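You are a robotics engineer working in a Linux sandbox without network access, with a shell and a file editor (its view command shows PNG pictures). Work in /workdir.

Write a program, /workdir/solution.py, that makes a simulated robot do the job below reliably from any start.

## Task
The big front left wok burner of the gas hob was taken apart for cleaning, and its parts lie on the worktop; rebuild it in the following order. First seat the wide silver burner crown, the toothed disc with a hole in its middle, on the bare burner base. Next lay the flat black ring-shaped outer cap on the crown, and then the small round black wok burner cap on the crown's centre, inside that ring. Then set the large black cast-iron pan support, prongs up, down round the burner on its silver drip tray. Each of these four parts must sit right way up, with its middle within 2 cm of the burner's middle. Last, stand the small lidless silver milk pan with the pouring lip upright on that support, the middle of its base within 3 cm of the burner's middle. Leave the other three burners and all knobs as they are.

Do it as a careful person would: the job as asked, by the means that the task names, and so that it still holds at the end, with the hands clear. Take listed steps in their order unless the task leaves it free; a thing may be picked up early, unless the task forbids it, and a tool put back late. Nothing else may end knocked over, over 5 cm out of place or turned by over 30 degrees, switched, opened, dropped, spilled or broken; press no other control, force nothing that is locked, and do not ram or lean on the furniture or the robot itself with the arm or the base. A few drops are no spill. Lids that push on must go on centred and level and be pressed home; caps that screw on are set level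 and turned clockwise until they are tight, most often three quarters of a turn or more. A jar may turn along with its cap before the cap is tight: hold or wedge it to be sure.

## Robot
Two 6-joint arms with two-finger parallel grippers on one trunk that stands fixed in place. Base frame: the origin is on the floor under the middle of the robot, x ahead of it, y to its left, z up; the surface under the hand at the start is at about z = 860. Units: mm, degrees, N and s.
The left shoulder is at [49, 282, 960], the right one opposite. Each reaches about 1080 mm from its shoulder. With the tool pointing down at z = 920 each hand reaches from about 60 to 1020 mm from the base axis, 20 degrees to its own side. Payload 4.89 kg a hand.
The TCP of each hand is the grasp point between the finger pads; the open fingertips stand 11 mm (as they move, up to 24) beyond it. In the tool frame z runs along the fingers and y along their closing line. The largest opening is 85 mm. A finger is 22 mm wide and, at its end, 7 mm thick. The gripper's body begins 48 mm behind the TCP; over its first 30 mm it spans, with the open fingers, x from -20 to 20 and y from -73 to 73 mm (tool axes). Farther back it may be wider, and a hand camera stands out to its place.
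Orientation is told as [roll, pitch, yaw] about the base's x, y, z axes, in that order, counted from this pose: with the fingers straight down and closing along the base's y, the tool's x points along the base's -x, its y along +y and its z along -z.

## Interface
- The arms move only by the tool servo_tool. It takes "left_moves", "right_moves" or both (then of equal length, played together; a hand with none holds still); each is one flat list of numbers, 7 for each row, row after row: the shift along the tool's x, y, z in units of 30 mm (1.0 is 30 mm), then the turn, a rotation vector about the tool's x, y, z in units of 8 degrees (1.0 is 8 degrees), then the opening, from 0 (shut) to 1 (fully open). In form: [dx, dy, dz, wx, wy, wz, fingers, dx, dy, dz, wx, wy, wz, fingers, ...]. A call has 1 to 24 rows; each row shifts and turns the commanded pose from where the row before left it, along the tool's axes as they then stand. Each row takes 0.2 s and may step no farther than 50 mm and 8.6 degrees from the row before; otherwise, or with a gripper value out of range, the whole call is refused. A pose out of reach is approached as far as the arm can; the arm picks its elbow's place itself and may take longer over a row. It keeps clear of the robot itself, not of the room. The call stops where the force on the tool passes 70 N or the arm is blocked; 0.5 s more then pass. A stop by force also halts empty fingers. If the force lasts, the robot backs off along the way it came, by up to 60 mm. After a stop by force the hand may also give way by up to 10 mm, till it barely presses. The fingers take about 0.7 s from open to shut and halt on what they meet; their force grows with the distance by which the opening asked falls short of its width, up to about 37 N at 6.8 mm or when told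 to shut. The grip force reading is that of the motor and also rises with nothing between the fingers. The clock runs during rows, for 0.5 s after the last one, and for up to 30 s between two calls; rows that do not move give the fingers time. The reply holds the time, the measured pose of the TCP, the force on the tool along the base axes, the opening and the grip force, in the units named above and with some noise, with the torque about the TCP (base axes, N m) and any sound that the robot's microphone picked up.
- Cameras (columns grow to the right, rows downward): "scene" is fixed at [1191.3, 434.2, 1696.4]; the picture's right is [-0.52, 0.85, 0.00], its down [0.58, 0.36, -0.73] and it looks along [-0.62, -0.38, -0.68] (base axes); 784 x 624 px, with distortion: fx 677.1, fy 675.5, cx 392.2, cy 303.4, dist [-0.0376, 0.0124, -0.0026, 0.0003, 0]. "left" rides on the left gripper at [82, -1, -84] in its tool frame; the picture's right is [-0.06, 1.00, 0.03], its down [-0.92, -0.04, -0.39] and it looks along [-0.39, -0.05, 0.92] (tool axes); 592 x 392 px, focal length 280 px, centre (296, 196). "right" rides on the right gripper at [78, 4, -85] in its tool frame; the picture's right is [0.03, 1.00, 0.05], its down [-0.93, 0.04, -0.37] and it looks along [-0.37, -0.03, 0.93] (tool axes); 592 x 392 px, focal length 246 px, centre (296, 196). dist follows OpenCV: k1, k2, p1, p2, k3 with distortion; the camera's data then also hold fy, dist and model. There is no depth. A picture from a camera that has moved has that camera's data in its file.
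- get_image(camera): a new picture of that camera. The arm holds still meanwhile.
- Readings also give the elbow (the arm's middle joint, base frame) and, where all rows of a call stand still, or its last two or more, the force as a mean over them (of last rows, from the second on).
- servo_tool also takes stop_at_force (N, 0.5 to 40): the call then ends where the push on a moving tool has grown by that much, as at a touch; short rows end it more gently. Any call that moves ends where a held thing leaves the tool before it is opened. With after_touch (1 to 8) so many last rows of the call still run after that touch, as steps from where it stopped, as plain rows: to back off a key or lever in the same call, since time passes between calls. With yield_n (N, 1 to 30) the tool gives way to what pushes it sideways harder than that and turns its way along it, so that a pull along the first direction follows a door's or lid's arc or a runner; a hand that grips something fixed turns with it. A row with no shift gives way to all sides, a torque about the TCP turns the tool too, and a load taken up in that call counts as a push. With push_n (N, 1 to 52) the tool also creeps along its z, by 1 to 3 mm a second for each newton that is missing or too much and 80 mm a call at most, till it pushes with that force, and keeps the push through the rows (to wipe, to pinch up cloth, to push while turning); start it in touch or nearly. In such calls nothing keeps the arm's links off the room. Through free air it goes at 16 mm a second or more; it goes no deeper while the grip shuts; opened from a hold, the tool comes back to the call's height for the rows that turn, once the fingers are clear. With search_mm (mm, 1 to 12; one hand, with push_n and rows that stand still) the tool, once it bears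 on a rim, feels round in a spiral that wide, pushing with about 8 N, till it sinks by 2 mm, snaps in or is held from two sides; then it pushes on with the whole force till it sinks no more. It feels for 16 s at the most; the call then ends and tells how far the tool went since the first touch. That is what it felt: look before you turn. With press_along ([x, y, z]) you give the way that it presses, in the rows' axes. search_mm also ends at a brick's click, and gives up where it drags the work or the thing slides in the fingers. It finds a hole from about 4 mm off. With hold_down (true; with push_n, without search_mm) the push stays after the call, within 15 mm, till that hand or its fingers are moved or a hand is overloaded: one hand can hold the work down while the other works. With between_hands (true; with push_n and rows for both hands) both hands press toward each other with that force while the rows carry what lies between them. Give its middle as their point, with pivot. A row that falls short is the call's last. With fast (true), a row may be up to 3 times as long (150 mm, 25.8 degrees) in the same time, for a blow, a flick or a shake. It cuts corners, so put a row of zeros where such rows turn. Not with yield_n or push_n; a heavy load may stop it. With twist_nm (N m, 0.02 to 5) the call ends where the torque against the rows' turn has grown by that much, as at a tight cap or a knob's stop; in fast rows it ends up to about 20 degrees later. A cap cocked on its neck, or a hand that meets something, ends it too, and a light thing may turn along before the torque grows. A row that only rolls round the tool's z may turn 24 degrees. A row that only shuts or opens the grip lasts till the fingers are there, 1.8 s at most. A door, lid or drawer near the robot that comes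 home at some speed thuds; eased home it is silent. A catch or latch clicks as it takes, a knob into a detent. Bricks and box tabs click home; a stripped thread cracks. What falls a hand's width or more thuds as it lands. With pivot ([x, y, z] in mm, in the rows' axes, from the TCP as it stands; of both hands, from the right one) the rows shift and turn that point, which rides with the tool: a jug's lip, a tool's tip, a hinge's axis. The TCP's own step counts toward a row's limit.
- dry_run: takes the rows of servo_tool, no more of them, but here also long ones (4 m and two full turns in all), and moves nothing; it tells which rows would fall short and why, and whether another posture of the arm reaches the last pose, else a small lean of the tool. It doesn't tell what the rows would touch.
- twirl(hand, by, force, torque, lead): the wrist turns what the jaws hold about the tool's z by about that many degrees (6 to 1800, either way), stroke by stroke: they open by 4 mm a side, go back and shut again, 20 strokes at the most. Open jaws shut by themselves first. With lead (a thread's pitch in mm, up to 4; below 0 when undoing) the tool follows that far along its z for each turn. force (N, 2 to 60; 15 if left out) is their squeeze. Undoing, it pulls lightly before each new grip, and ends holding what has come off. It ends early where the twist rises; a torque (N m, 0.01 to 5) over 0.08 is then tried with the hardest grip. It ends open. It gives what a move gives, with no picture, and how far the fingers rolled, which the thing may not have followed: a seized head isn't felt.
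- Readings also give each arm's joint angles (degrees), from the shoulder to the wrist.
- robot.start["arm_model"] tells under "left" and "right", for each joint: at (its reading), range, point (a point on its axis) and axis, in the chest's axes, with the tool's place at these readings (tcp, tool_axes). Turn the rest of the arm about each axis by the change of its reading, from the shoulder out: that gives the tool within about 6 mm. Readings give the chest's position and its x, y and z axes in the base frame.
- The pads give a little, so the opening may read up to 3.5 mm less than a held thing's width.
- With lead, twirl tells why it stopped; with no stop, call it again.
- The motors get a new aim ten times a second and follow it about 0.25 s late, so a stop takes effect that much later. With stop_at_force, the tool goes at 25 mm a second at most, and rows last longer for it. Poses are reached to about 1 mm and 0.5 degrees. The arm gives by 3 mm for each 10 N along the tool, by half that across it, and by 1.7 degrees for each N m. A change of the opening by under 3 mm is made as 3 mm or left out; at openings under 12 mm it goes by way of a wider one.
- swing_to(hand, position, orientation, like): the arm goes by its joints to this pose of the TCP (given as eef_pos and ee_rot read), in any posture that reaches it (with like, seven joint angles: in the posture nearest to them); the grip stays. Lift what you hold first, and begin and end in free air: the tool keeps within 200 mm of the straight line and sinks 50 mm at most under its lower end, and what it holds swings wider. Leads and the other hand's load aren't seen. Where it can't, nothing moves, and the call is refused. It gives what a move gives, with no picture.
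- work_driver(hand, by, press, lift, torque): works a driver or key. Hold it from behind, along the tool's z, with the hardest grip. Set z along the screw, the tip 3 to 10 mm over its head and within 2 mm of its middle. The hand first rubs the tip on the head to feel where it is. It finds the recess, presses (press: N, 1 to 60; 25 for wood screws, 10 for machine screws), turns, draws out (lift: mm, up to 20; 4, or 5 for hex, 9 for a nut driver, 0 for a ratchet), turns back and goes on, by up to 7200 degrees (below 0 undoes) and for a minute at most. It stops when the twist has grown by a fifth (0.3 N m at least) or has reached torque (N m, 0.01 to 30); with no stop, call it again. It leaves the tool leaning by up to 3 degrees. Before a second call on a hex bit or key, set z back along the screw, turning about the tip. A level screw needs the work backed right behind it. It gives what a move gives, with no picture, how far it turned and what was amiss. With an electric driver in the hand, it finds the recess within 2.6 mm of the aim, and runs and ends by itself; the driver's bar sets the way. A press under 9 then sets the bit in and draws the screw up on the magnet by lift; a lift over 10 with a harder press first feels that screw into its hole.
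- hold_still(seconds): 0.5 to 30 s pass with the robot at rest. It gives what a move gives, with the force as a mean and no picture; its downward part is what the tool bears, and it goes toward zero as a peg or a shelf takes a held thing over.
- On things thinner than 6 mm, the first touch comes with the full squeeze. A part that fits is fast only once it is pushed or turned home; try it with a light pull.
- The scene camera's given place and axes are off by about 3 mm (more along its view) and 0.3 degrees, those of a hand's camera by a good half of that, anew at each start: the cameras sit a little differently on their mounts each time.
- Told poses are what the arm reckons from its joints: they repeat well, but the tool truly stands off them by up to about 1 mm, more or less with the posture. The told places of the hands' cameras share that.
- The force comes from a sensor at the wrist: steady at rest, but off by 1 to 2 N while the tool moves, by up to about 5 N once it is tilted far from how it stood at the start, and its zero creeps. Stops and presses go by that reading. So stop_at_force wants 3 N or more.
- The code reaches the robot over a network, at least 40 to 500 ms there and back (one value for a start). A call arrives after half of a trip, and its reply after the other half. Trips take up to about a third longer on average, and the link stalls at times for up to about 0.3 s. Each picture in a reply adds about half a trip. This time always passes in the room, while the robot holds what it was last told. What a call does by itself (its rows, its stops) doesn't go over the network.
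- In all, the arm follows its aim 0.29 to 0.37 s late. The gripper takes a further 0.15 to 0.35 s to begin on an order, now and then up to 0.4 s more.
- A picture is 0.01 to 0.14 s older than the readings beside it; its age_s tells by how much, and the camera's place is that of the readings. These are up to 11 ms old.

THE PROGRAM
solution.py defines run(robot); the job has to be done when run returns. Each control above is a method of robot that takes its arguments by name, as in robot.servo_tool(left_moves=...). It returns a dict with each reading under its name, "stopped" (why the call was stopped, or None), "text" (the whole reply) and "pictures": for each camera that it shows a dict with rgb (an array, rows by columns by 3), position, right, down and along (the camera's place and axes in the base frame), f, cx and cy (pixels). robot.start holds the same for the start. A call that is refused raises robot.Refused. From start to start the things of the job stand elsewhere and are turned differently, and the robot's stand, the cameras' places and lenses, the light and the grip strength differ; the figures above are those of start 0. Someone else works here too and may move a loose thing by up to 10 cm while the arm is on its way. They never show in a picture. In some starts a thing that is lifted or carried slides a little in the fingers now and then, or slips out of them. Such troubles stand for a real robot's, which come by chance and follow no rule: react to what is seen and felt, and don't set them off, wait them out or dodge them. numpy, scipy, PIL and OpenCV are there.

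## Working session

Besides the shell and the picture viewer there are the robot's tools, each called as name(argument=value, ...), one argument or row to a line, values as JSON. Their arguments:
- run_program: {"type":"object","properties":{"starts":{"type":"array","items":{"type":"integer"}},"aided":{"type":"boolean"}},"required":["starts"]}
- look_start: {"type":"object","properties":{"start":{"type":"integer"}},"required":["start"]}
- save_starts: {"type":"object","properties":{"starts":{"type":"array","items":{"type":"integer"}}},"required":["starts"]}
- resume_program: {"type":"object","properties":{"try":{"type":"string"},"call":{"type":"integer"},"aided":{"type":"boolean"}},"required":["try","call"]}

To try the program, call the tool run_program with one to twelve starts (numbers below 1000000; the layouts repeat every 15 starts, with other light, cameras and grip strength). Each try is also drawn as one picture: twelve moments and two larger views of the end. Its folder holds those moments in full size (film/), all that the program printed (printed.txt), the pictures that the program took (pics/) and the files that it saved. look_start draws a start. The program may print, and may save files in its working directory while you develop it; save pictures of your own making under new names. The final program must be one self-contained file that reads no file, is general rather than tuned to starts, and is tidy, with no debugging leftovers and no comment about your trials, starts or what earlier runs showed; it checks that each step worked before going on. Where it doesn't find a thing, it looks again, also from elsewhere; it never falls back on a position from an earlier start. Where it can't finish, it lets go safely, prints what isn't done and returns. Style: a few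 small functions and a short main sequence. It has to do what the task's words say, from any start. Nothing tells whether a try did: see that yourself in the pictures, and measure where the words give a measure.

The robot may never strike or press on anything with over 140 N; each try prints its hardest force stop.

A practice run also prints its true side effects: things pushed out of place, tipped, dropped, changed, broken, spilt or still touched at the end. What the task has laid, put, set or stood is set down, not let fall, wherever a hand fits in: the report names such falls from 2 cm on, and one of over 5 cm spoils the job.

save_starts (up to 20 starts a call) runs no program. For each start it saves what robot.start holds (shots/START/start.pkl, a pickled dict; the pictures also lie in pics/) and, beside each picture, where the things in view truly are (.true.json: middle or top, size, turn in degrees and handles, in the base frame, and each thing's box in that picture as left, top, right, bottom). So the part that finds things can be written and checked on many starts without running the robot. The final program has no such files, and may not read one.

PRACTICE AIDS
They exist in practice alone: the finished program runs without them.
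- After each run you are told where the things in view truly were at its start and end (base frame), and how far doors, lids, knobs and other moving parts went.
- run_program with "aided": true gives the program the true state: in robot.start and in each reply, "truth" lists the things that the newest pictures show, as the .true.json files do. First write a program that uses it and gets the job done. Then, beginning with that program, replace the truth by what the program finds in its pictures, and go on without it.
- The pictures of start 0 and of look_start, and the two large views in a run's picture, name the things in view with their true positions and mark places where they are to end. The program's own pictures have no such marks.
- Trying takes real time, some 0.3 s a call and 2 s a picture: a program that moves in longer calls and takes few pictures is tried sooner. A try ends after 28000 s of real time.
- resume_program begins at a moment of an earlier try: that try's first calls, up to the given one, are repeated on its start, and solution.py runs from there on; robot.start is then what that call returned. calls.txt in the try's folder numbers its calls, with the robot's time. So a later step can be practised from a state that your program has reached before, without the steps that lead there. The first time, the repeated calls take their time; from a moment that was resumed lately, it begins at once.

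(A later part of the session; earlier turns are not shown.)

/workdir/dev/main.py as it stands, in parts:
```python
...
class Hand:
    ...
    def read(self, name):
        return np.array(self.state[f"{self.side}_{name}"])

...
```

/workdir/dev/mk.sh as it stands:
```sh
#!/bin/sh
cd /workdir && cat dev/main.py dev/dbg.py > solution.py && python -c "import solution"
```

```bash
cd /workdir/dev && python dig.py 027; grep -h "take" ../runs/027*/log.txt | cut -c1-100 | head -40; cut -c1-200 ../runs/027_start50/log.txt
```

```text
start50 P SLIP P -0.1 crown | P -0.3 ring | Pl5 notake MISS(v31 0.27) Pl5 2.6 6.6 NOT([ 1.3 -1.3  3.3] tilt 3.9) Pl5 0.6 centre | P 1.2 pan | PR slid(8,3°) 1.7 milk |
start51 P slid(3,1°) 0.1 crown | P notake MISS(v20 0.18) P -0.6 ring | P -0.2 centre | P 0.4 pan | low(v50 0.62) PR -0.6 milk |
start52 P 1.1 crown | P -1.5 ring | P -1.0 centre | P -0.2 pan | PR -0.4 milk |
start53 P 1.0 crown | P -1.1 ring | Pl5 0.0 centre | P -0.8 pan | PR -2.6 milk |
   68    take True gap 40.0 N 29.6 off [-1.  -0.   0.3]
   96    take True gap 38.8 N 29.9 off [-0.5  0.3  0.6]
  161    take True gap 22.8 N 29.1 off [-0.8  1.6 -1.4]
  225    take False gap 48.0 N 0.5 off [-0.4  0.9  0.1]
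  303    take True gap 59.6 N 30.1 off [-0.2  1.2  0.4]
  354    take True gap 59.2 N 29.9 off [0.3 0.7 0.2]
  401    take True gap 58.0 N 30.1 off [-0.9  0.4  0.7]
  462    take True gap 24.8 N 29.6 off [-1.6  0.5  0.9]
   67    take True gap 36.8 N 27.7 off [-0.4  0.9  0.9]
  130    take False gap 12.8 N 0.8 off [ 0.4 -1.2  0.1]
  215    take True gap 25.3 N 27.8 off [-0.1  0.1 -0.6]
  276    take True gap 59.2 N 27.9 off [-1.3  0.2 -0.6]
  329    take True gap 57.9 N 27.7 off [-1.1 -0.3 -0.1]
  391    take True gap 25.0 N 28.1 off [-0.9  0.2  0.1]
   60    take True gap 39.2 N 78.3 off [-0.   0.3 -0.1]
  118    take True gap 24.8 N 78.7 off [-0.8 -0.4 -0.4]
  173    take True gap 59.5 N 78.6 off [-0.1 -0.5 -0.4]
  216    take True gap 58.1 N 79.3 off [-0.3 -0.5  1. ]
  268    take True gap 24.8 N 78.9 off [-1.4 -0.2 -0. ]
   60    take True gap 40.0 N 25.6 off [ 0.5 -0.1  0.8]
  105    take True gap 22.7 N 26.6 off [-0.4  0.6 -0.1]
  161    take True gap 59.9 N 26.0 off [-0.4  0.5  0.5]
  206    take True gap 58.0 N 26.5 off [ 0.  -0.1 -0.3]
  259    take True gap 24.9 N 26.1 off [-1.  -0.3  0.2]
   29  sighted v1 burner base [879.  96. 935.] [879.  97. 937.] [880.  97. 936.] [903. 111. 906.] [914.  91. 896.]
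   38  measure v8 burner base [878.1  96.6 937. ] tilt 0.7 yaw 0 size 1.002 sh 0.90 | TRUE [877.  96. 937.] tilt None yaw -93.0
   38  sighted v1 crown [541. 113. 869.] [542. 111. 869.] [543. 108. 868.] [894.  95. 894.] [891.  79. 892.]
   47  measure v10 crown [541.9 110.1 867.3] tilt 0.2 yaw -115 size 1.000 sh 0.90 | TRUE [541.  110.  867.8] tilt 0 yaw -30.0
   47  sighted v1 ring cap [566. -90. 864.] [567. -91. 867.] [567. -90. 866.] [550. 109. 858.] [ 885. -181.  957.]
   47  sighted v1 centre cap [ 594. -285.  866.] [ 594. -283.  865.] [ 591. -280.  869.] [ 896. -176.  951.] [ 891. -182.  959.]
   47  sighted v1 pan support [539. 311. 865.] [540. 312. 867.] [ 918. -186.  899.]
   47  sighted v1 milk pan [ 489. -433.  867.] [ 489. -432.  869.] [894.  95. 872.] [890. 107. 870.] [851. 102. 883.]
   47  plan crown ('left', 'sides 65 150 lean 0 twist -90') goal [878.1  96.6 937. ]
   58    pre v12 [-0.5  0.2  0.1] 0.91
   67      slow end - aim [-0.5 -0.2  0.2] F [ 0.2 -0.3  0.2]
   68    held v13 [542.2 111.2 866.8] tilt 0.4 yaw 63 size 1.000 slid [-0.7  1.6  0.8] [-0.5 -0.1  2.3] sh 0.76 0.69 0.76 0.77 | TRUE [542.  111.  867.8] tilt 0 yaw -29.0
   68    take True gap 40.0 N 29.6 off [-1.  -0.   0.3]
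   73      stop row 7 (left hand): the held thing left the tool; the commanded p [ 557.4  143.5 1023.4] F [0.9 0.1 0.2] gap 25.2
   81  measure v14 crown [576.3 105.2 867.2] tilt 0.3 yaw -78 size 1.000 sh 0.90 | TRUE [575.  105.  867.8] tilt 0 yaw -75.0
   81  plan crown ('left', 'sides 72 150 lean 0 twist -90') goal [878.1  96.6 937. ]
   86    pre v16 [-0.4 -0.   0.2] 0.86
   95      slow end - aim [-0.1  0.2  0.4] F [0.  0.1 1. ]
   96    held v17 [577.2 107.5 866.8] tilt 0.5 yaw 72 size 1.000 slid [-0.9  2.2  0.9] [-0.4 -0.2 -0.2] sh 0.73 0.69 0.75 0.70 | TRUE [577.  107.  867.8] tilt 0 yaw -75.0
   96    take True gap 38.8 N 29.9 off [-0.5  0.3  0.6]
  105    held v18 [876.1  96.5 981.4] tilt 0.6 yaw 150 size 1.000 slid [ 0.5 -0.1  0.2] [ 1.  -0.1  0.2] sh 0.65 0.66 0.67 0.66 | TRUE [876.   96.  982.8] tilt 1 yaw -1.0
  113      stop row 12 (left hand): the force on the tool changed by as much as  [848.7 113.5 968. ] F [0.4 0.1 1.6] gap 37.6
  113      slow end - aim [0.2 0.2 5.9] F [0.4 0.1 1.6]
  123  measure v19 crown [878.9  96.9 936.9] tilt 0.9 yaw -85 size 1.000 sh 0.77 | TRUE [878.   97.  937.8] tilt 0 yaw 0.0
  123 SEATED crown [ 0.8  0.3 -0.1] tilt 0.9
  130      SHORT [ 2.2  1.7 -0.9]
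  137  measure v21 ring cap [565.3 -90.1 868.1] tilt 0.2 yaw -0 size 0.995 sh 0.99 | TRUE [565.  -89.  866.9] tilt 0 yaw 75.0
  137  plan ring cap ('left', 'sides 60 140 lean 0 twist -90') goal [878.9  96.9 953.9]
  147      SHORT [-0.4  1.5 -2.4]
  148    pre v23 [-0.2  1.5 -1.2] 0.93
  158      stop row 12 (left hand): the force on the tool changed by as much as  [588.1 -47.6 889.4] F [ 0.6 -0.6  0.9] gap 42.4
  158      slow end - aim [-0.5  0.3  1.8] F [ 0.6 -0.6  0.9]
  161    held v24 [564.6 -87.5 866.5] tilt 0.4 yaw 60 size 0.995 slid [0.3 0.9 0.3] [0.4 0.3 0. ] sh 0.73 0.73 0.79 0.73 | TRUE [565.  -88.  867.9] tilt 0 yaw 75.0
  161    take True gap 22.8 N 29.1 off [-0.8  1.6 -1.4]
  173    held v25 [877.2  98.9 981.7] tilt 0.2 yaw 140 size 0.995 slid [ 0.2  0.1 -0.8] [-0.2 -0.1  0. ] sh 0.79 0.80 0.80 0.79 | TRUE [878.   99.  981.9] tilt 1 yaw 155.0
  180      stop row 13 (left hand): the force on the tool changed by as much as  [844.2 126.5 985. ] F [ 0.3 -0.2  0.9] gap 22.8
  180      slow end - aim [ 0.3 -0.4  5.7] F [ 0.3 -0.2  0.9]
  190  measure v26 ring cap [879.2  96.9 954.5] tilt 0.4 yaw 140 size 0.995 sh 0.79 | TRUE [879.   97.  954.9] tilt 0 yaw 155.0
  190 SEATED ring cap [0.5 0.3 0.7] tilt 0.4
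  196      SHORT [-2.7 -2.1 -2.1]
  203  measure v28 centre cap [ 592.3 -283.6  867.2] tilt 0.3 yaw 0 size 1.001 sh 0.97 | TRUE [ 592.  -283.   867.5] tilt 0 yaw -67.0
  203  plan centre cap ('left', 'sides -135 -130 lean 5 twist 90') goal [878.7  96.7 956.9]
  215    pre v30 [-0.2  0.8 -0.2] 0.95
  223      slow end - aim [-0.2  0.1 -0.4] F [1.  0.2 0.7]
  225    take False gap 48.0 N 0.5 off [-0.4  0.9  0.1]
  234      SHORT [-0.3 -1.4  3.1]
  240  measure v31 centre cap None sh 0.27 | TRUE [ 576.  -208.   867.5] tilt 0 yaw -70.0
  266  sighted v33 centre cap [ 579. -210.  864.] [ 579. -208.  865.] [ 577. -209.  865.] [ 895. -176.  952.] [ 891. -182.  960.]
  276      SHORT [-0.5 -0.8 -4.1]
  278  measure v40 centre cap [ 576.6 -209.   867.2] tilt 0.5 yaw 0 size 0.999 sh 0.97 | TRUE [ 576.  -208.   867.5] tilt 0 yaw -70.0
  278  sighted v33 pan support [539. 311. 865.] [539. 313. 867.] [ 918. -186.  898.] [861.  75. 901.] [900.  66. 892.]
  278  sighted v33 milk pan [ 489. -433.  867.] [ 489. -432.  869.] [889. 104. 881.] [901.  94. 865.] [900. 115. 858.]
  278  plan centre cap ('left', 'sides -135 -130 lean 5 twist 90') goal [878.7  96.7 956.9]
  292      SHORT [-3.  -0.6 -4. ]
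  293    pre v42 [-0.3  1.1  0.1] 0.95
  302      slow end - aim [0.2 0.2 0.1] F [ 0.  -0.4  0.5]
  303    held v43 [ 576.5 -207.5  867.6] tilt 0.6 yaw -135 size 0.999 slid [ 0.2  0.1 -0. ] [-0.1 -0.5  0. ] sh 0.97 0.95 0.97 0.80 | TRUE [ 577.  -208.   867.5] tilt 0 yaw -70.0
  303    take True gap 59.6 N 30.1 off [-0.2  1.2  0.4]
  314    held v44 [877.8  97.9 978.6] tilt 0.4 yaw -130 size 0.999 slid [0.8 0.  2.8] [ 0.2  0.8 -0. ] sh 0.64 0.66 0.61 0.70 | TRUE [878.   97.  977.5] tilt 4 yaw -67.0
  321      stop row 10 (left hand): the force on the tool changed by as much as  [878.3  97.3 984.5] F [ 0.2 -0.4  0.8] gap 58.8
  321      slow end - aim [-0.3  0.8  8.6] F [ 0.2 -0.4  0.8]
  323    held v45 [878.4  97.3 967.8] tilt 0.9 yaw -130 size 0.999 slid [0.  0.2 1.3] [ 0.5  0.2 -0. ] sh 0.80 0.82 0.79 0.76 | TRUE [879.   97.  967.5] tilt 1 yaw -67.0
  328      stop row 7 (left hand): the force on the tool changed by as much as w [878.6  96.5 989.9] F [ 0.7 -0.2  2.6] gap 48.0
  328      slow end - aim [ 0.4  0.2 12.6] F [ 0.7 -0.2  2.6]
  337  measure v46 centre cap [880.3  95.1 960.1] tilt 3.9 yaw -130 size 0.999 sh 0.74 | TRUE [880.   95.  960.5] tilt 5 yaw -67.0
  337  measure v46 ring cap [879.5  96.7 954.5] tilt 0.4 yaw 140 size 0.995 sh 0.72 | TRUE [879.   96.  954.9] tilt 0 yaw 155.0
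  337 NOT SEATED centre cap [ 1.3 -1.3  3.3] tilt 3.9
  337  plan centre cap ('left', 'sides -40 -130 lean 5 twist 90') goal [879.1  96.4 956.9]
  343    pre v48 [ 0.2  0.1 -0.3] 0.88
  352      slow end - aim [ 0.5  0.4 -0.6] F [ 0.4 -0.3  0.6]
  354    held v49 [880.2  94.9 959.5] tilt 4.4 yaw -40 size 0.999 slid [ 0.9 -0.4  0.7] [ 0.7  1.3 -0.1] sh 0.87 0.88 0.87 0.88 | TRUE [880.   95.  959.5] tilt 5 yaw -67.0
  354    take True gap 59.2 N 29.9 off [0.3 0.7 0.2]
  361    held v50 [879.2  97.2 980.1] tilt 1.2 yaw -130 size 0.999 slid [-0.6  0.3  0.2] [-0.3  0.   0. ] sh 0.74 0.81 0.84 0.77 | TRUE [879.   97.  980.5] tilt 2 yaw -157.0
  368      stop row 12 (left hand): the force on the tool changed by as much as  [877.9  96.5 980.8] F [ 1.  -0.4  1.5] gap 59.2
  368      slow end - aim [-0.4 -0.5  6.6] F [ 1.  -0.4  1.5]
  378  measure v51 centre cap [879.   97.  957.3] tilt 0.3 yaw -130 size 0.999 sh 0.85 | TRUE [879.   97.  957.5] tilt 0 yaw -157.0
  378  measure v51 ring cap [879.5  96.5 954.3] tilt 0.5 yaw 140 size 0.995 sh 0.75 | TRUE [879.   96.  954.9] tilt 0 yaw 155.0
  378 SEATED centre cap [0.  0.8 0.4] tilt 0.3
  386  measure v53 pan support [538.  311.7 867.9] tilt 0.3 yaw 137 size 0.996 sh 0.83 | TRUE [537.  311.  867.2] tilt 0 yaw 2.0
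  386  plan pan support ('left', 'sides 137 140 lean 0 twist -90') goal [878.1  96.6 924.9]
  391    pre v55 [-0.8 -0.4 -0.1] 0.75
  400      slow end - aim [0.1 1.  0.5] F [0.4 0.2 1. ]
  401    held v56 [536.  311.6 867.9] tilt 0.1 yaw 137 size 0.996 slid [1.7 0.8 1. ] [-0.2  0.3 -0.2] sh 0.72 0.39 0.50 0.49 | TRUE [537.  312.  867.2] tilt 0 yaw 2.0
  401    take True gap 58.0 N 30.1 off [-0.9  0.4  0.7]
  412    held v57 [875.8  97.6 979.8] tilt 0.9 yaw 140 size 0.996 slid [0.2 0.6 0.9] [-0.6 -0.1  0.1] sh 0.61 0.37 0.47 0.44 | TRUE [877.   97.  979.2] tilt 1 yaw 5.0
  421      stop row 13 (left hand): the force on the tool changed by as much as  [820.7 147.5 986.9] F [ 0.3  0.  -4. ] gap 58.0
  421      slow end - aim [0.2 0.2 7.2] F [ 0.3  0.  -4. ]
  432  measure v58 pan support [879.9  97.6 926.2] tilt 0.4 yaw 140 size 0.996 sh 0.69 | TRUE [880.   97.  925.2] tilt 0 yaw 5.0
  432  measure v58 ring cap [879.5  97.2 955. ] tilt 1.0 yaw 140 size 0.995 sh 0.72 | TRUE [879.   96.  954.9] tilt 0 yaw 155.0
  432 SEATED pan support [1.8 1.  1.3] tilt 0.4
  438      SHORT [-1.3 -0.8 -2.4]
  444  measure v60 milk pan [ 488.6 -432.2  867.8] tilt 0.8 yaw -111 size 0.996 sh 0.86 | TRUE [ 487.  -430.1  867.8] tilt 0 yaw -111.0
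  444  plan milk pan ('right', 'sides -111 -100 lean 38 twist 0') goal [879.9  97.6 980.4]
  451    pre v62 [-1.3  0.4 -0.1] 0.93
  460      slow end - aim [-0.3 -0.   0.7] F [-0.9  0.6  0.5]
  462    held v63 [ 486.7 -432.   868.2] tilt 0.4 yaw -111 size 0.996 slid [-0.2 -0.   0. ] [ 0.5 -0.1  0.1] sh 0.91 0.94 0.94 0.87 | TRUE [ 487.  -430.1  866.8] tilt 0 yaw -111.0
  462    take True gap 24.8 N 29.6 off [-1.6  0.5  0.9]
  475    held v64 [879.3  97.5 992.7] tilt 2.5 yaw -100 size 0.996 slid [-5.6 -0.3  5. ] [ 0.  -2.6 -0.4] sh 0.93 0.55 0.91 0.56 | TRUE [880.2 101.3 994.8] tilt 2 yaw -100.0
  482      stop row 11 (right hand): the force on the tool changed by as much as [ 860.9   -6.9 1047.8] F [-0.1  1.2 -2.3] gap 24.8
  482      slow end - aim [ 0.3 -0.4  7.7] F [-0.1  1.2 -2.3]
  492      SHORT [ 2.1 -1.2  0.9]
  498  measure v65 milk pan [881.8  99.2 981.4] tilt 0.6 yaw -99 size 0.996 sh 0.73 | TRUE [880.4 100.  980.8] tilt 0 yaw -101.0
  498 SEATED milk pan [1.9 1.6 1.1] tilt 0.6
```

```bash
cd /workdir/dev && python - <<'E'
import ast,re,collections
s=open('main.py').read(); t=ast.parse(s)
names=set()
for n in ast.walk(t):
    if isinstance(n,(ast.FunctionDef,ast.ClassDef)): names.add(n.name)
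    if isinstance(n,ast.Name) and isinstance(n.ctx,ast.Store): names.add(n.id)
    if isinstance(n,ast.Attribute) and isinstance(n.ctx,ast.Store): names.add(n.attr)
    if isinstance(n,ast.arg): names.add(n.arg)
print([n for n in names if len(re.findall(r'\b%s\b'%n,s))<2])
for f in ast.walk(t):
    if isinstance(f,ast.FunctionDef):
        st={n.id for n in ast.walk(f) if isinstance(n,ast.Name) and isinstance(n.ctx,ast.Store)}|{a.arg for a in f.args.args}
        ld={n.id for n in ast.walk(f) if isinstance(n,ast.Name) and isinstance(n.ctx,ast.Load)}
        if st-ld-{'_','self'}: print(f.name,st-ld)
        if f.end_lineno-f.lineno>20: print('long',f.name,f.end_lineno-f.lineno)
E
cp main.py main_v6.py; cp main.py ../solution.py; cd .. && python -c "import solution"; md5sum solution.py dev/main.py
```

```text
['__call__', '__add__', '__matmul__']
long install 21
93a0117b05813f44228ef697d44748aa  solution.py
93a0117b05813f44228ef697d44748aa  dev/main.py
```

run_program(
  starts=[60,61,62,63,64,69,70,71],
)

```text
start 60: the program ran to its end; ended at 375 s after 162 calls; force stops 0; side effects: none; picture: runs/028_start60/film.png
truly, at the start (base frame, mm): wok burner crown middle [454.0, 104.0, 874.0], turned 91.0 degrees; wok burner base top [876.0, 67.0, 930.0], turned -96.0 degrees; ring-shaped outer burner cap middle [581.0, -158.0, 862.0], turned 73.0 degrees; wok burner head top [454.0, 104.0, 880.0], turned 91.0 degrees; wok burner cap middle [418.0, -177.0, 864.0], turned 114.0 degrees; large pan support middle [540.0, 337.0, 888.0], turned -118.0 degrees; wok burner drip tray top [876.0, 67.0, 918.0], turned -96.0 degrees; milk pan middle [462.0, -460.0, 909.0], turned -84.0 degrees; wok burner top [540.0, 337.0, 915.0], turned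 -117.0 degrees; back right burner knob middle [756.0, -206.0, 939.0], turned to 0.0 degrees (shut 0.0, open 180.0); back left burner knob middle [763.0, -146.0, 939.0], turned to 0.0 degrees (shut 0.0, open 180.0); back right burner knob top middle [756.0, -206.0, 926.0], slid to -0.0 (shut 0.0, open 3.0); small burner knob middle [750.0, -267.0, 939.0], turned to 0.0 degrees (shut 0.0, open 180.0); back left burner knob top middle [763.0, -146.0, 926.0], slid to -0.0 (shut 0.0, open 3.0); wok burner knob middle [769.0, -85.0, 939.0], turned to 0.0 degrees (shut 0.0, open 180.0); small burner knob top middle [750.0, -267.0, 926.0], slid to -0.0 (shut 0.0, open 3.0)
truly, at the end (base frame, mm): wok burner crown middle [876.0, 66.0, 944.0], turned 167.0 degrees; wok burner base top [876.0, 67.0, 930.0], turned -96.0 degrees; ring-shaped outer burner cap middle [876.0, 65.0, 950.0], turned 144.0 degrees; wok burner head top [876.0, 66.0, 950.0], turned 167.0 degrees; large pan support middle [875.0, 66.0, 946.0], turned -95.0 degrees; milk pan middle [871.0, -9.0, 1023.0], turned -91.0 degrees; wok burner top [875.0, 66.0, 973.0], turned -94.0 degrees; sponge middle [534.0, 657.0, 876.0]; measuring jug middle [386.0, -892.0, 932.0], turned -154.0 degrees
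truly, parts that move: back right burner knob turns from 0 (shut) to 180 (open) degrees: 0 at the start, 0 to 0 on the way, -0 at the end; back left burner knob turns from 0 (shut) to 180 (open) degrees: 0 at the start, 0 to 0 on the way, 0 at the end; back right burner knob top slides from 0 (shut) to 3 (open) mm: -0 at the start, -0 to -0 on the way, -0 at the end; small burner knob turns from 0 (shut) to 180 (open) degrees: 0 at the start, 0 to 0 on the way, 0 at the end; back left burner knob top slides from 0 (shut) to 3 (open) mm: -0 at the start, -0 to -0 on the way, -0 at the end; wok burner knob turns from 0 (shut) to 180 (open) degrees: 0 at the start, 0 to 0 on the way, 0 at the end; small burner knob top slides from 0 (shut) to 3 (open) mm: -0 at the start, -0 to -0 on the way, -0 at the end; wok burner knob top slides from 0 (shut) to 3 (open) mm: -0 at the start, -0 to -0 on the way, -0 at the end

start 61: the program ran to its end; ended at 357 s after 192 calls; force stops 0; side effects: none; picture: runs/028_start61/film.png
truly, at the start (base frame, mm): wok burner crown middle [517.0, 194.0, 877.0], turned -91.0 degrees; wok burner base top [877.0, 282.0, 933.0], turned -84.0 degrees; ring-shaped outer burner cap middle [492.0, -33.0, 865.0], turned 78.0 degrees; wok burner head top [517.0, 194.0, 882.0], turned -91.0 degrees; wok burner cap middle [522.0, -175.0, 867.0], turned -102.0 degrees; large pan support middle [482.0, 418.0, 890.0], turned -152.0 degrees; wok burner drip tray top [877.0, 282.0, 921.0], turned -84.0 degrees; milk pan middle [667.0, -387.0, 912.0], turned -79.0 degrees; wok burner top [482.0, 418.0, 918.0], turned -151.0 degrees; battery drawer middle [790.0, 286.0, 879.0], slid to 0.0 (shut 0.0, open 82.0); battery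 middle [771.0, 457.0, 893.0], turned -99.0 degrees; wok burner knob middle [804.0, 112.0, 941.0], turned to 0.0 degrees (shut 0.0, open 180.0); wok burner knob top middle [804.0, 112.0, 929.0], slid to -0.0 (shut 0.0, open 3.0)
truly, at the end (base frame, mm): wok burner crown middle [876.0, 283.0, 947.0], turned -72.0 degrees; wok burner base top [877.0, 282.0, 933.0], turned -84.0 degrees; ring-shaped outer burner cap middle [876.0, 282.0, 952.0], turned 102.0 degrees; wok burner head top [876.0, 283.0, 952.0], turned -72.0 degrees; large pan support middle [875.0, 283.0, 948.0], turned -155.0 degrees; milk pan middle [836.0, 220.0, 1025.0], turned -121.0 degrees; wok burner top [875.0, 283.0, 976.0], turned -154.0 degrees; measuring jug middle [575.0, -631.0, 935.0], turned -126.0 degrees; sponge middle [410.0, 760.0, 879.0]
truly, parts that move: battery drawer slides from 0 (shut) to 82 (open) mm: 0 at the start, 0 to 0 on the way, 0 at the end; wok burner knob turns from 0 (shut) to 180 (open) degrees: 0 at the start, 0 to 0 on the way, 0 at the end; wok burner knob top slides from 0 (shut) to 3 (open) mm: -0 at the start, -0 to -0 on the way, -0 at the end; small burner knob turns from 0 (shut) to 180 (open) degrees: 0 at the start, 0 to 0 on the way, 0 at the end; small burner knob top slides from 0 (shut) to 3 (open) mm: -0 at the start, -0 to -0 on the way, -0 at the end; back right burner knob turns from 0 (shut) to 180 (open) degrees: 0 at the start, 0 to 0 on the way, 0 at the end; back right burner knob top slides from 0 (shut) to 3 (open) mm: -0 at the start, -0 to -0 on the way, -0 at the end; back left burner knob turns from 0 (shut) to 180 (open) degrees: 0 at the start, 0 to 0 on the way, 0 at the end

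start 62: the program ran to its end; ended at 508 s after 265 calls; force stops 0; side effects: none; picture: runs/028_start62/film.png
truly, at the start (base frame, mm): wok burner crown middle [623.0, 165.0, 867.0], turned 161.0 degrees; wok burner base top [881.0, 134.0, 923.0], turned -90.0 degrees; ring-shaped outer burner cap middle [522.0, -94.0, 855.0], turned 91.0 degrees; wok burner head top [623.0, 165.0, 872.0], turned 161.0 degrees; wok burner cap middle [641.0, -218.0, 857.0], turned -85.0 degrees; large pan support middle [494.0, 380.0, 880.0], turned -178.0 degrees; wok burner drip tray top [881.0, 134.0, 911.0], turned -90.0 degrees; milk pan middle [601.0, -557.0, 902.0], turned -98.0 degrees; wok burner top [494.0, 380.0, 908.0], turned -177.0 degrees; back right burner knob middle [793.0, -151.0, 932.0], turned to 0.0 degrees (shut 0.0, open 180.0); back left burner knob middle [792.0, -90.0, 932.0], turned to 0.0 degrees (shut 0.0, open 180.0); small burner knob middle [793.0, -212.0, 932.0], turned to 0.0 degrees (shut 0.0, open 180.0); back right burner knob top middle [793.0, -151.0, 919.0], slid to -0.0 (shut 0.0, open 3.0); back left burner knob top middle [792.0, -90.0, 919.0], slid to -0.0 (shut 0.0, open 3.0); small burner knob top middle [793.0, -212.0, 919.0], slid to -0.0 (shut 0.0, open 3.0); wok burner knob middle [792.0, -29.0, 932.0], turned to 0.0 degrees (shut 0.0, open 180.0)
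truly, at the end (base frame, mm): wok burner crown middle [881.0, 134.0, 937.0], turned -142.0 degrees; ring-shaped outer burner cap middle [880.0, 134.0, 942.0], turned 97.0 degrees; wok burner head top [881.0, 134.0, 942.0], turned -142.0 degrees; large pan support middle [882.0, 134.0, 938.0], turned -145.0 degrees; milk pan middle [866.0, 62.0, 1015.0], turned -100.0 degrees; wok burner top [882.0, 134.0, 966.0], turned -144.0 degrees; sponge middle [505.0, 670.0, 869.0]; measuring jug middle [471.0, -805.0, 925.0], turned -128.0 degrees
truly, parts that move: back right burner knob turns from 0 (shut) to 180 (open) degrees: 0 at the start, 0 to 0 on the way, 0 at the end; back left burner knob turns from 0 (shut) to 180 (open) degrees: 0 at the start, 0 to 0 on the way, 0 at the end; small burner knob turns from 0 (shut) to 180 (open) degrees: 0 at the start, 0 to 0 on the way, 0 at the end; back right burner knob top slides from 0 (shut) to 3 (open) mm: -0 at the start, -0 to -0 on the way, -0 at the end; back left burner knob top slides from 0 (shut) to 3 (open) mm: -0 at the start, -0 to -0 on the way, -0 at the end; small burner knob top slides from 0 (shut) to 3 (open) mm: -0 at the start, -0 to -0 on the way, -0 at the end; wok burner knob turns from 0 (shut) to 180 (open) degrees: 0 at the start, 0 to 0 on the way, 0 at the end; battery drawer slides from 0 (shut) to 82 (open) mm: 0 at the start, 0 to 0 on the way, 0 at the end

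start 63: the program ran to its end; ended at 283 s after 158 calls; force stops 0; side effects: none; picture: runs/028_start63/film.png
truly, at the start (base frame, mm): wok burner crown middle [591.0, 361.0, 871.0], turned -157.0 degrees; wok burner base top [853.0, 287.0, 927.0], turned -83.0 degrees; ring-shaped outer burner cap middle [621.0, 49.0, 859.0], turned -152.0 degrees; wok burner head top [591.0, 361.0, 877.0], turned -157.0 degrees; wok burner cap middle [439.0, 66.0, 861.0], turned 54.0 degrees; large pan support middle [512.0, 537.0, 885.0], turned 99.0 degrees; wok burner drip tray top [853.0, 287.0, 915.0], turned -83.0 degrees; milk pan middle [565.0, -426.0, 906.0], turned -70.0 degrees; wok burner top [512.0, 537.0, 912.0], turned 100.0 degrees; battery middle [734.0, 469.0, 888.0], turned -112.0 degrees; battery middle [775.0, 580.0, 888.0], turned -88.0 degrees; sponge middle [410.0, 793.0, 873.0]; back left burner knob middle [789.0, 55.0, 936.0], turned to 0.0 degrees (shut 0.0, open 180.0); back right burner knob middle [796.0, -6.0, 936.0], turned to 0.0 degrees (shut 0.0, open 180.0); back left burner knob top middle [789.0, 55.0, 923.0], slid to -0.0 (shut 0.0, open 3.0); back right burner knob top middle [796.0, -6.0, 923.0], slid to -0.0 (shut 0.0, open 3.0)
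truly, at the end (base frame, mm): ring-shaped outer burner cap middle [852.0, 288.0, 946.0], turned -122.0 degrees; wok burner head top [852.0, 288.0, 947.0], turned -141.0 degrees; large pan support middle [852.0, 286.0, 943.0], turned 45.0 degrees; milk pan middle [823.0, 217.0, 1020.0], turned -110.0 degrees; wok burner top [852.0, 286.0, 970.0], turned 46.0 degrees; measuring jug middle [620.0, -738.0, 929.0], turned -60.0 degrees; sponge middle [410.0, 793.0, 873.0]
truly, parts that move: back left burner knob turns from 0 (shut) to 180 (open) degrees: 0 at the start, 0 to 0 on the way, 0 at the end; back right burner knob turns from 0 (shut) to 180 (open) degrees: 0 at the start, 0 to 0 on the way, 0 at the end; back left burner knob top slides from 0 (shut) to 3 (open) mm: -0 at the start, -0 to -0 on the way, -0 at the end; back right burner knob top slides from 0 (shut) to 3 (open) mm: -0 at the start, -0 to -0 on the way, -0 at the end; wok burner knob turns from 0 (shut) to 180 (open) degrees: 0 at the start, 0 to 0 on the way, 0 at the end; small burner knob turns from 0 (shut) to 180 (open) degrees: 0 at the start, 0 to 0 on the way, 0 at the end; wok burner knob top slides from 0 (shut) to 3 (open) mm: -0 at the start, -0 to -0 on the way, -0 at the end; small burner knob top slides from 0 (shut) to 3 (open) mm: -0 at the start, -0 to -0 on the way, -0 at the end

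start 64: the program ran to its end; ended at 344 s after 189 calls; force stops 0; side effects: none; picture: runs/028_start64/film.png
truly, at the start (base frame, mm): wok burner crown middle [517.0, 190.0, 876.0], turned -84.0 degrees; wok burner base top [855.0, 219.0, 931.0], turned -88.0 degrees; ring-shaped outer burner cap middle [573.0, 10.0, 864.0], turned 128.0 degrees; wok burner head top [517.0, 190.0, 881.0], turned -84.0 degrees; wok burner cap middle [439.0, -218.0, 866.0], turned 66.0 degrees; large pan support middle [563.0, 377.0, 889.0], turned -178.0 degrees; wok burner drip tray top [855.0, 219.0, 919.0], turned -88.0 degrees; milk pan middle [498.0, -467.0, 911.0], turned -71.0 degrees; wok burner top [563.0, 377.0, 917.0], turned -177.0 degrees; small burner knob middle [774.0, -129.0, 940.0], turned to 0.0 degrees (shut 0.0, open 180.0); back right burner knob middle [772.0, -68.0, 940.0], turned to 0.0 degrees (shut 0.0, open 180.0); wok burner knob middle [769.0, 54.0, 940.0], turned to 0.0 degrees (shut 0.0, open 180.0); small burner knob top middle [774.0, -129.0, 927.0], slid to -0.0 (shut 0.0, open 3.0); back right burner knob top middle [772.0, -68.0, 927.0], slid to -0.0 (shut 0.0, open 3.0); back left burner knob middle [771.0, -7.0, 940.0], turned to 0.0 degrees (shut 0.0, open 180.0); battery drawer middle [768.0, 229.0, 878.0], slid to 0.0 (shut 0.0, open 82.0)
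truly, at the end (base frame, mm): ring-shaped outer burner cap middle [855.0, 218.0, 951.0], turned -172.0 degrees; wok burner head top [855.0, 218.0, 951.0], turned -109.0 degrees; large pan support middle [858.0, 221.0, 949.0], turned 130.0 degrees; milk pan middle [838.0, 144.0, 1027.0], turned -100.0 degrees; wok burner top [858.0, 222.0, 976.0], turned 131.0 degrees; measuring jug middle [508.0, -715.0, 934.0], turned -126.0 degrees
truly, parts that move: small burner knob turns from 0 (shut) to 180 (open) degrees: 0 at the start, 0 to 0 on the way, 0 at the end; back right burner knob turns from 0 (shut) to 180 (open) degrees: 0 at the start, 0 to 0 on the way, 0 at the end; wok burner knob turns from 0 (shut) to 180 (open) degrees: 0 at the start, 0 to 0 on the way, 0 at the end; small burner knob top slides from 0 (shut) to 3 (open) mm: -0 at the start, -0 to -0 on the way, -0 at the end; back right burner knob top slides from 0 (shut) to 3 (open) mm: -0 at the start, -0 to -0 on the way, -0 at the end; back left burner knob turns from 0 (shut) to 180 (open) degrees: 0 at the start, 0 to 0 on the way, 0 at the end; battery drawer slides from 0 (shut) to 82 (open) mm: 0 at the start, 0 to 0 on the way, 0 at the end; back left burner knob top slides from 0 (shut) to 3 (open) mm: -0 at the start, -0 to -0 on the way, -0 at the end

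start 69: the program ran to its end; ended at 298 s after 163 calls; force stops 0; side effects: none; picture: runs/028_start69/film.png
truly, at the start (base frame, mm): wok burner crown middle [574.0, 144.0, 865.0], turned -1.0 degrees; wok burner base top [904.0, 201.0, 920.0], turned -88.0 degrees; ring-shaped outer burner cap middle [635.0, -60.0, 852.0], turned -64.0 degrees; wok burner head top [574.0, 144.0, 870.0], turned -1.0 degrees; wok burner cap middle [501.0, -354.0, 855.0], turned -69.0 degrees; large pan support middle [507.0, 423.0, 878.0], turned 128.0 degrees; wok burner drip tray top [904.0, 201.0, 908.0], turned -88.0 degrees; milk pan middle [685.0, -491.0, 900.0], turned -75.0 degrees; wok burner top [507.0, 423.0, 906.0], turned 129.0 degrees; small burner knob middle [828.0, -147.0, 929.0], turned to 0.0 degrees (shut 0.0, open 180.0); back right burner knob middle [825.0, -86.0, 929.0], turned to 0.0 degrees (shut 0.0, open 180.0); small burner knob top middle [828.0, -147.0, 916.0], slid to -0.0 (shut 0.0, open 3.0); back right burner knob top middle [825.0, -86.0, 916.0], slid to -0.0 (shut 0.0, open 3.0); back left burner knob middle [823.0, -25.0, 929.0], turned to 0.0 degrees (shut 0.0, open 180.0); back left burner knob top middle [823.0, -25.0, 916.0], slid to -0.0 (shut 0.0, open 3.0); wok burner knob middle [821.0, 36.0, 929.0], turned to 0.0 degrees (shut 0.0, open 180.0)
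truly, at the end (base frame, mm): wok burner crown middle [904.0, 202.0, 935.0], turned 55.0 degrees; wok burner base top [904.0, 201.0, 920.0], turned -88.0 degrees; ring-shaped outer burner cap middle [904.0, 202.0, 940.0], turned -113.0 degrees; wok burner head top [904.0, 202.0, 940.0], turned 55.0 degrees; large pan support middle [904.0, 202.0, 936.0], turned 155.0 degrees; milk pan middle [876.0, 132.0, 1013.0], turned -110.0 degrees; wok burner top [904.0, 202.0, 964.0], turned 156.0 degrees; measuring jug middle [552.0, -715.0, 923.0], turned -142.0 degrees
truly, parts that move: small burner knob turns from 0 (shut) to 180 (open) degrees: 0 at the start, 0 to 0 on the way, 0 at the end; back right burner knob turns from 0 (shut) to 180 (open) degrees: 0 at the start, 0 to 0 on the way, 0 at the end; small burner knob top slides from 0 (shut) to 3 (open) mm: -0 at the start, -0 to -0 on the way, -0 at the end; back right burner knob top slides from 0 (shut) to 3 (open) mm: -0 at the start, -0 to -0 on the way, -0 at the end; back left burner knob turns from 0 (shut) to 180 (open) degrees: 0 at the start, 0 to 0 on the way, 0 at the end; back left burner knob top slides from 0 (shut) to 3 (open) mm: -0 at the start, -0 to -0 on the way, -0 at the end; wok burner knob turns from 0 (shut) to 180 (open) degrees: 0 at the start, 0 to 0 on the way, 0 at the end; battery drawer slides from 0 (shut) to 82 (open) mm: 0 at the start, 0 to 0 on the way, 0 at the end

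start 70: the program ran to its end; ended at 390 s after 206 calls; force stops 0; side effects: none; picture: runs/028_start70/film.png
truly, at the start (base frame, mm): wok burner crown middle [577.0, 17.0, 879.0], turned 112.0 degrees; wok burner base top [909.0, 54.0, 935.0], turned -95.0 degrees; ring-shaped outer burner cap middle [584.0, -138.0, 867.0], turned 96.0 degrees; wok burner head top [577.0, 17.0, 885.0], turned 112.0 degrees; wok burner cap middle [469.0, -322.0, 869.0], turned -156.0 degrees; large pan support middle [658.0, 369.0, 893.0], turned -10.0 degrees; wok burner drip tray top [909.0, 54.0, 923.0], turned -95.0 degrees; milk pan middle [597.0, -529.0, 914.0], turned -80.0 degrees; wok burner top [658.0, 369.0, 920.0], turned -9.0 degrees; small burner knob middle [787.0, -281.0, 944.0], turned to 0.0 degrees (shut 0.0, open 180.0); back right burner knob middle [793.0, -221.0, 944.0], turned to 0.0 degrees (shut 0.0, open 180.0); small burner knob top middle [787.0, -281.0, 931.0], slid to -0.0 (shut 0.0, open 3.0); back right burner knob top middle [793.0, -221.0, 931.0], slid to -0.0 (shut 0.0, open 3.0); back left burner knob middle [798.0, -160.0, 944.0], turned to 0.0 degrees (shut 0.0, open 180.0); back left burner knob top middle [798.0, -160.0, 931.0], slid to -0.0 (shut 0.0, open 3.0); wok burner knob middle [804.0, -100.0, 944.0], turned to 0.0 degrees (shut 0.0, open 180.0)
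truly, at the end (base frame, mm): wok burner crown middle [909.0, 53.0, 949.0], turned 141.0 degrees; wok burner base top [909.0, 54.0, 935.0], turned -95.0 degrees; ring-shaped outer burner cap middle [909.0, 53.0, 954.0], turned 126.0 degrees; wok burner head top [909.0, 53.0, 955.0], turned 141.0 degrees; wok burner cap middle [910.0, 52.0, 959.0], turned -127.0 degrees; large pan support middle [910.0, 56.0, 951.0], turned 30.0 degrees; wok burner drip tray top [909.0, 54.0, 923.0], turned -95.0 degrees; milk pan middle [895.0, -20.0, 1028.0], turned -100.0 degrees; wok burner top [910.0, 56.0, 978.0], turned 31.0 degrees; sponge middle [643.0, 600.0, 881.0]
truly, parts that move: small burner knob turns from 0 (shut) to 180 (open) degrees: 0 at the start, 0 to 0 on the way, 0 at the end; back right burner knob turns from 0 (shut) to 180 (open) degrees: 0 at the start, 0 to 0 on the way, 0 at the end; small burner knob top slides from 0 (shut) to 3 (open) mm: -0 at the start, -0 to -0 on the way, -0 at the end; back right burner knob top slides from 0 (shut) to 3 (open) mm: -0 at the start, -0 to -0 on the way, -0 at the end; back left burner knob turns from 0 (shut) to 180 (open) degrees: 0 at the start, 0 to 0 on the way, 0 at the end; back left burner knob top slides from 0 (shut) to 3 (open) mm: -0 at the start, -0 to -0 on the way, -0 at the end; wok burner knob turns from 0 (shut) to 180 (open) degrees: 0 at the start, 0 to 0 on the way, 0 at the end; wok burner knob top slides from 0 (shut) to 3 (open) mm: -0 at the start, -0 to -0 on the way, -0 at the end

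start 71: the program ran to its end; ended at 502 s after 268 calls; force stops 0; side effects: none; picture: runs/028_start71/film.png
truly, at the start (base frame, mm): wok burner crown middle [602.0, 171.0, 869.0], turned 128.0 degrees; wok burner base top [875.0, 212.0, 925.0], turned -87.0 degrees; ring-shaped outer burner cap middle [496.0, -46.0, 857.0], turned 67.0 degrees; wok burner head top [602.0, 171.0, 874.0], turned 128.0 degrees; wok burner cap middle [542.0, -241.0, 859.0], turned -121.0 degrees; large pan support middle [554.0, 439.0, 882.0], turned -113.0 degrees; wok burner drip tray top [875.0, 212.0, 913.0], turned -87.0 degrees; milk pan middle [557.0, -472.0, 904.0], turned -105.0 degrees; wok burner top [554.0, 439.0, 910.0], turned -112.0 degrees; small burner knob middle [803.0, -137.0, 933.0], turned to 0.0 degrees (shut 0.0, open 180.0); small burner knob top middle [803.0, -137.0, 921.0], slid to -0.0 (shut 0.0, open 3.0); back right burner knob middle [800.0, -76.0, 933.0], turned to 0.0 degrees (shut 0.0, open 180.0); back right burner knob top middle [800.0, -76.0, 921.0], slid to -0.0 (shut 0.0, open 3.0); back left burner knob middle [796.0, -15.0, 933.0], turned to 0.0 degrees (shut 0.0, open 180.0); back left burner knob top middle [796.0, -15.0, 921.0], slid to -0.0 (shut 0.0, open 3.0); wok burner knob middle [793.0, 45.0, 933.0], turned to 0.0 degrees (shut 0.0, open 180.0)
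truly, at the end (base frame, mm): wok burner crown middle [875.0, 211.0, 939.0], turned 129.0 degrees; wok burner base top [875.0, 212.0, 925.0], turned -87.0 degrees; ring-shaped outer burner cap middle [875.0, 211.0, 944.0], turned 100.0 degrees; wok burner head top [875.0, 211.0, 944.0], turned 129.0 degrees; large pan support middle [875.0, 211.0, 940.0], turned -135.0 degrees; milk pan middle [848.0, 142.0, 1017.0], turned -110.0 degrees; wok burner top [875.0, 211.0, 968.0], turned -134.0 degrees; sponge middle [457.0, 749.0, 871.0]; measuring jug middle [595.0, -774.0, 927.0], turned -72.0 degrees
truly, parts that move: small burner knob turns from 0 (shut) to 180 (open) degrees: 0 at the start, 0 to 0 on the way, 0 at the end; small burner knob top slides from 0 (shut) to 3 (open) mm: -0 at the start, -0 to -0 on the way, -0 at the end; back right burner knob turns from 0 (shut) to 180 (open) degrees: 0 at the start, 0 to 0 on the way, -0 at the end; back right burner knob top slides from 0 (shut) to 3 (open) mm: -0 at the start, -0 to -0 on the way, -0 at the end; back left burner knob turns from 0 (shut) to 180 (open) degrees: 0 at the start, 0 to 0 on the way, 0 at the end; back left burner knob top slides from 0 (shut) to 3 (open) mm: -0 at the start, -0 to -0 on the way, -0 at the end; wok burner knob turns from 0 (shut) to 180 (open) degrees: 0 at the start, 0 to 0 on the way, 0 at the end; battery drawer slides from 0 (shut) to 82 (open) mm: 0 at the start, 0 to 0 on the way, 0 at the end
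```

```bash
cd /workdir/runs/028_start64; cat printed.txt; ls . pics | head -80; cut -c1-170 calls.txt | tail -75
```

```text
.:
calls.txt
film
film.png
pics
printed.txt
solution.py

pics:
000_left.json
000_left.png
000_right.json
000_right.png
000_scene.json
000_scene.png
004_right.json
004_right.png
006_right.json
006_right.png
009_right.json
009_right.png
013_left.json
013_left.png
015_left.json
015_left.png
018_left.json
018_left.png
020_left.json
020_left.png
023_left.json
023_left.png
025_left.json
025_left.png
028_left.json
028_left.png
030_left.json
030_left.png
034_left.json
034_left.png
040_left.json
040_left.png
046_left.json
046_left.png
056_left.json
056_left.png
058_left.json
058_left.png
061_left.json
061_left.png
063_left.json
063_left.png
067_left.json
067_left.png
075_left.json
075_left.png
081_left.json
081_left.png
091_left.json
091_left.png
093_left.json
093_left.png
097_right.json
097_right.png
099_right.json
099_right.png
104_left.json
104_left.png
110_left.json
110_left.png
117_left.json
117_left.png
126_left.json
126_left.png
128_left.json
128_left.png
130_left.json
130_left.png
133_left.json
133_left.png
136_left.json
115 207.5 s get_image
116 209.5 s servo_tool
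117 211.7 s servo_tool
118 213.3 s servo_tool
119 216.5 s servo_tool
120 216.6 s get_image
121 218.0 s servo_tool
122 221.4 s servo_tool
123 224.9 s servo_tool
124 226.2 s servo_tool
125 228.0 s servo_tool
126 229.5 s servo_tool
127 231.4 s servo_tool
128 231.6 s get_image
129 233.5 s servo_tool
130 233.6 s get_image
131 239.1 s servo_tool
132 241.7 s servo_tool
133 241.8 s get_image
134 243.7 s servo_tool
135 243.8 s get_image
136 248.1 s servo_tool
137 249.5 s servo_tool
138 249.7 s get_image
139 251.5 s servo_tool
140 252.9 s servo_tool
141 256.7 s servo_tool
142 256.8 s get_image
143 258.7 s servo_tool
144 258.8 s get_image
145 261.4 s servo_tool
146 261.5 s get_image
147 264.2 s servo_tool
148 264.3 s get_image
149 266.8 s servo_tool
150 266.9 s get_image
151 270.8 s servo_tool
152 272.6 s servo_tool
153 272.7 s get_image
154 275.6 s servo_tool
155 275.7 s get_image
156 278.0 s servo_tool
157 278.1 s get_image
158 280.6 s servo_tool
159 280.7 s get_image
160 285.1 s servo_tool
161 287.7 s servo_tool
162 287.8 s get_image
163 289.7 s servo_tool
164 289.8 s get_image
165 294.2 s servo_tool
166 295.6 s servo_tool
167 295.7 s get_image
168 298.6 s servo_tool
169 300.8 s servo_tool
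170 303.2 s servo_tool
171 305.0 s servo_tool
172 305.1 s get_image
173 307.1 s servo_tool
174 309.7 s servo_tool
175 314.5 s servo_tool
176 317.7 s servo_tool
177 317.8 s get_image
178 319.4 s servo_tool
179 321.0 s servo_tool
180 323.7 s servo_tool
181 325.1 s servo_tool
182 326.9 s servo_tool
183 328.3 s servo_tool
184 333.5 s servo_tool
185 337.3 s servo_tool
186 337.4 s get_image
187 339.3 s servo_tool
188 339.4 s get_image
189 344.1 s servo_tool
```

View /workdir/runs/028_start64/film.png

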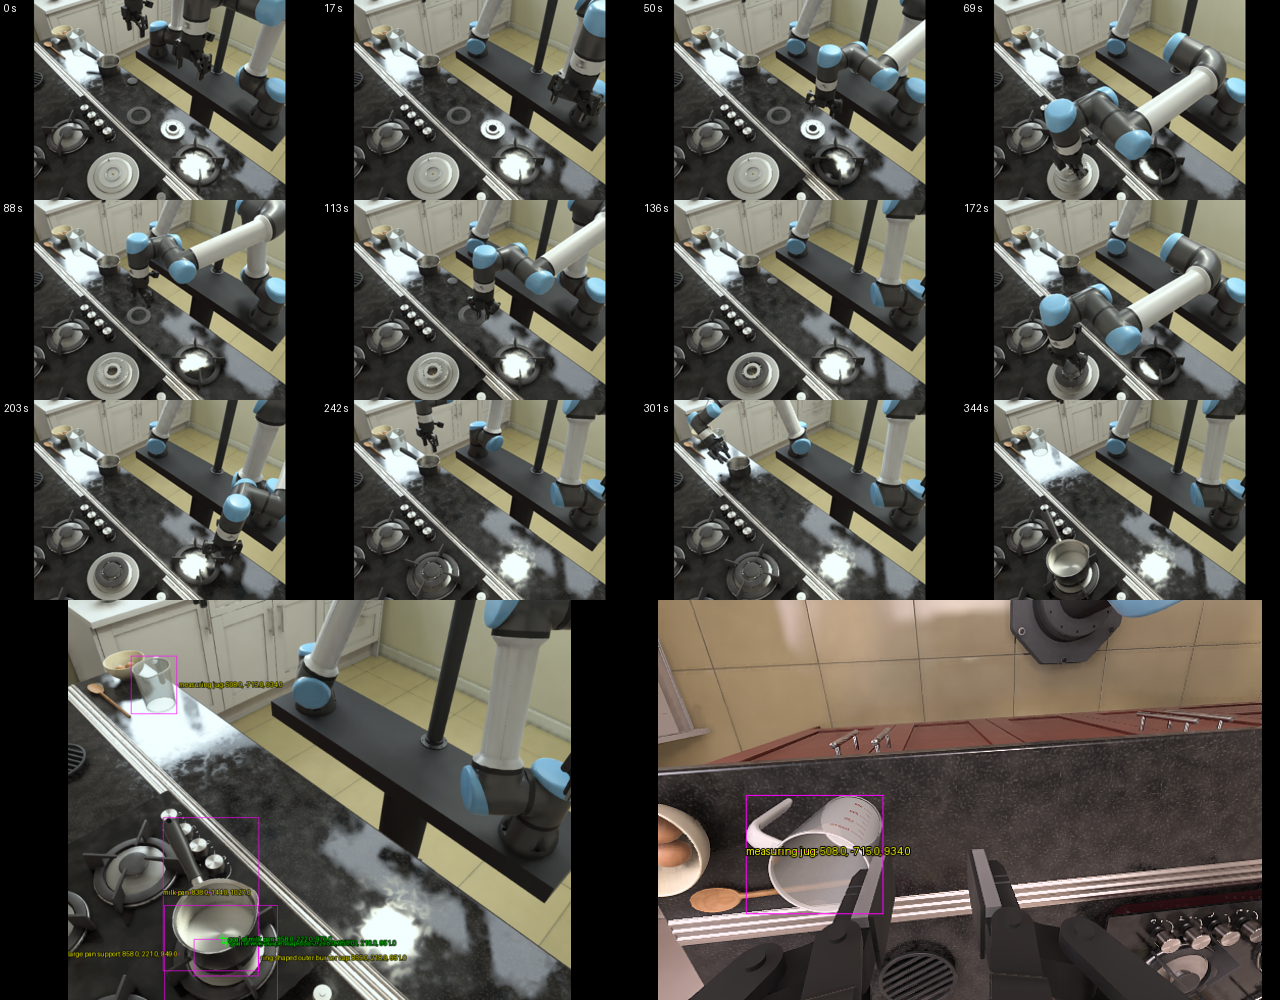

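```bash
cd /workdir/dev && sh mk.sh
```

```text
(no output)
```

run_program(
  starts=[64],
  aided=true,
)

```text
start 64: the program ran to its end; ended at 542 s after 305 calls; force stops 0; side effects: none; picture: runs/029_start64/film.png
truly, at the start (base frame, mm): wok burner crown middle [517.0, 190.0, 876.0], turned -84.0 degrees; wok burner base top [855.0, 219.0, 931.0], turned -88.0 degrees; ring-shaped outer burner cap middle [573.0, 10.0, 864.0], turned 128.0 degrees; wok burner head top [517.0, 190.0, 881.0], turned -84.0 degrees; wok burner cap middle [439.0, -218.0, 866.0], turned 66.0 degrees; large pan support middle [563.0, 377.0, 889.0], turned -178.0 degrees; wok burner drip tray top [855.0, 219.0, 919.0], turned -88.0 degrees; milk pan middle [498.0, -467.0, 911.0], turned -71.0 degrees; wok burner top [563.0, 377.0, 917.0], turned -177.0 degrees; small burner knob middle [774.0, -129.0, 940.0], turned to 0.0 degrees (shut 0.0, open 180.0); back right burner knob middle [772.0, -68.0, 940.0], turned to 0.0 degrees (shut 0.0, open 180.0); wok burner knob middle [769.0, 54.0, 940.0], turned to 0.0 degrees (shut 0.0, open 180.0); small burner knob top middle [774.0, -129.0, 927.0], slid to -0.0 (shut 0.0, open 3.0); back right burner knob top middle [772.0, -68.0, 927.0], slid to -0.0 (shut 0.0, open 3.0); back left burner knob middle [771.0, -7.0, 940.0], turned to 0.0 degrees (shut 0.0, open 180.0); battery drawer middle [768.0, 229.0, 878.0], slid to 0.0 (shut 0.0, open 82.0)
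truly, at the end (base frame, mm): ring-shaped outer burner cap middle [857.0, 219.0, 951.0], turned 154.0 degrees; wok burner head top [856.0, 219.0, 951.0], turned -148.0 degrees; large pan support middle [857.0, 218.0, 947.0], turned 110.0 degrees; milk pan middle [857.0, 290.0, 1024.0], turned 89.0 degrees; wok burner top [857.0, 218.0, 975.0], turned 111.0 degrees; measuring jug middle [508.0, -715.0, 934.0], turned -126.0 degrees
truly, parts that move: small burner knob turns from 0 (shut) to 180 (open) degrees: 0 at the start, 0 to 0 on the way, 0 at the end; back right burner knob turns from 0 (shut) to 180 (open) degrees: 0 at the start, 0 to 0 on the way, 0 at the end; wok burner knob turns from 0 (shut) to 180 (open) degrees: 0 at the start, 0 to 0 on the way, 0 at the end; small burner knob top slides from 0 (shut) to 3 (open) mm: -0 at the start, -0 to -0 on the way, -0 at the end; back right burner knob top slides from 0 (shut) to 3 (open) mm: -0 at the start, -0 to -0 on the way, -0 at the end; back left burner knob turns from 0 (shut) to 180 (open) degrees: 0 at the start, 0 to 0 on the way, 0 at the end; battery drawer slides from 0 (shut) to 82 (open) mm: 0 at the start, 0 to 0 on the way, 0 at the end; back left burner knob top slides from 0 (shut) to 3 (open) mm: -0 at the start, -0 to -0 on the way, -0 at the end
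end 542.0 s, 83 pictures
```

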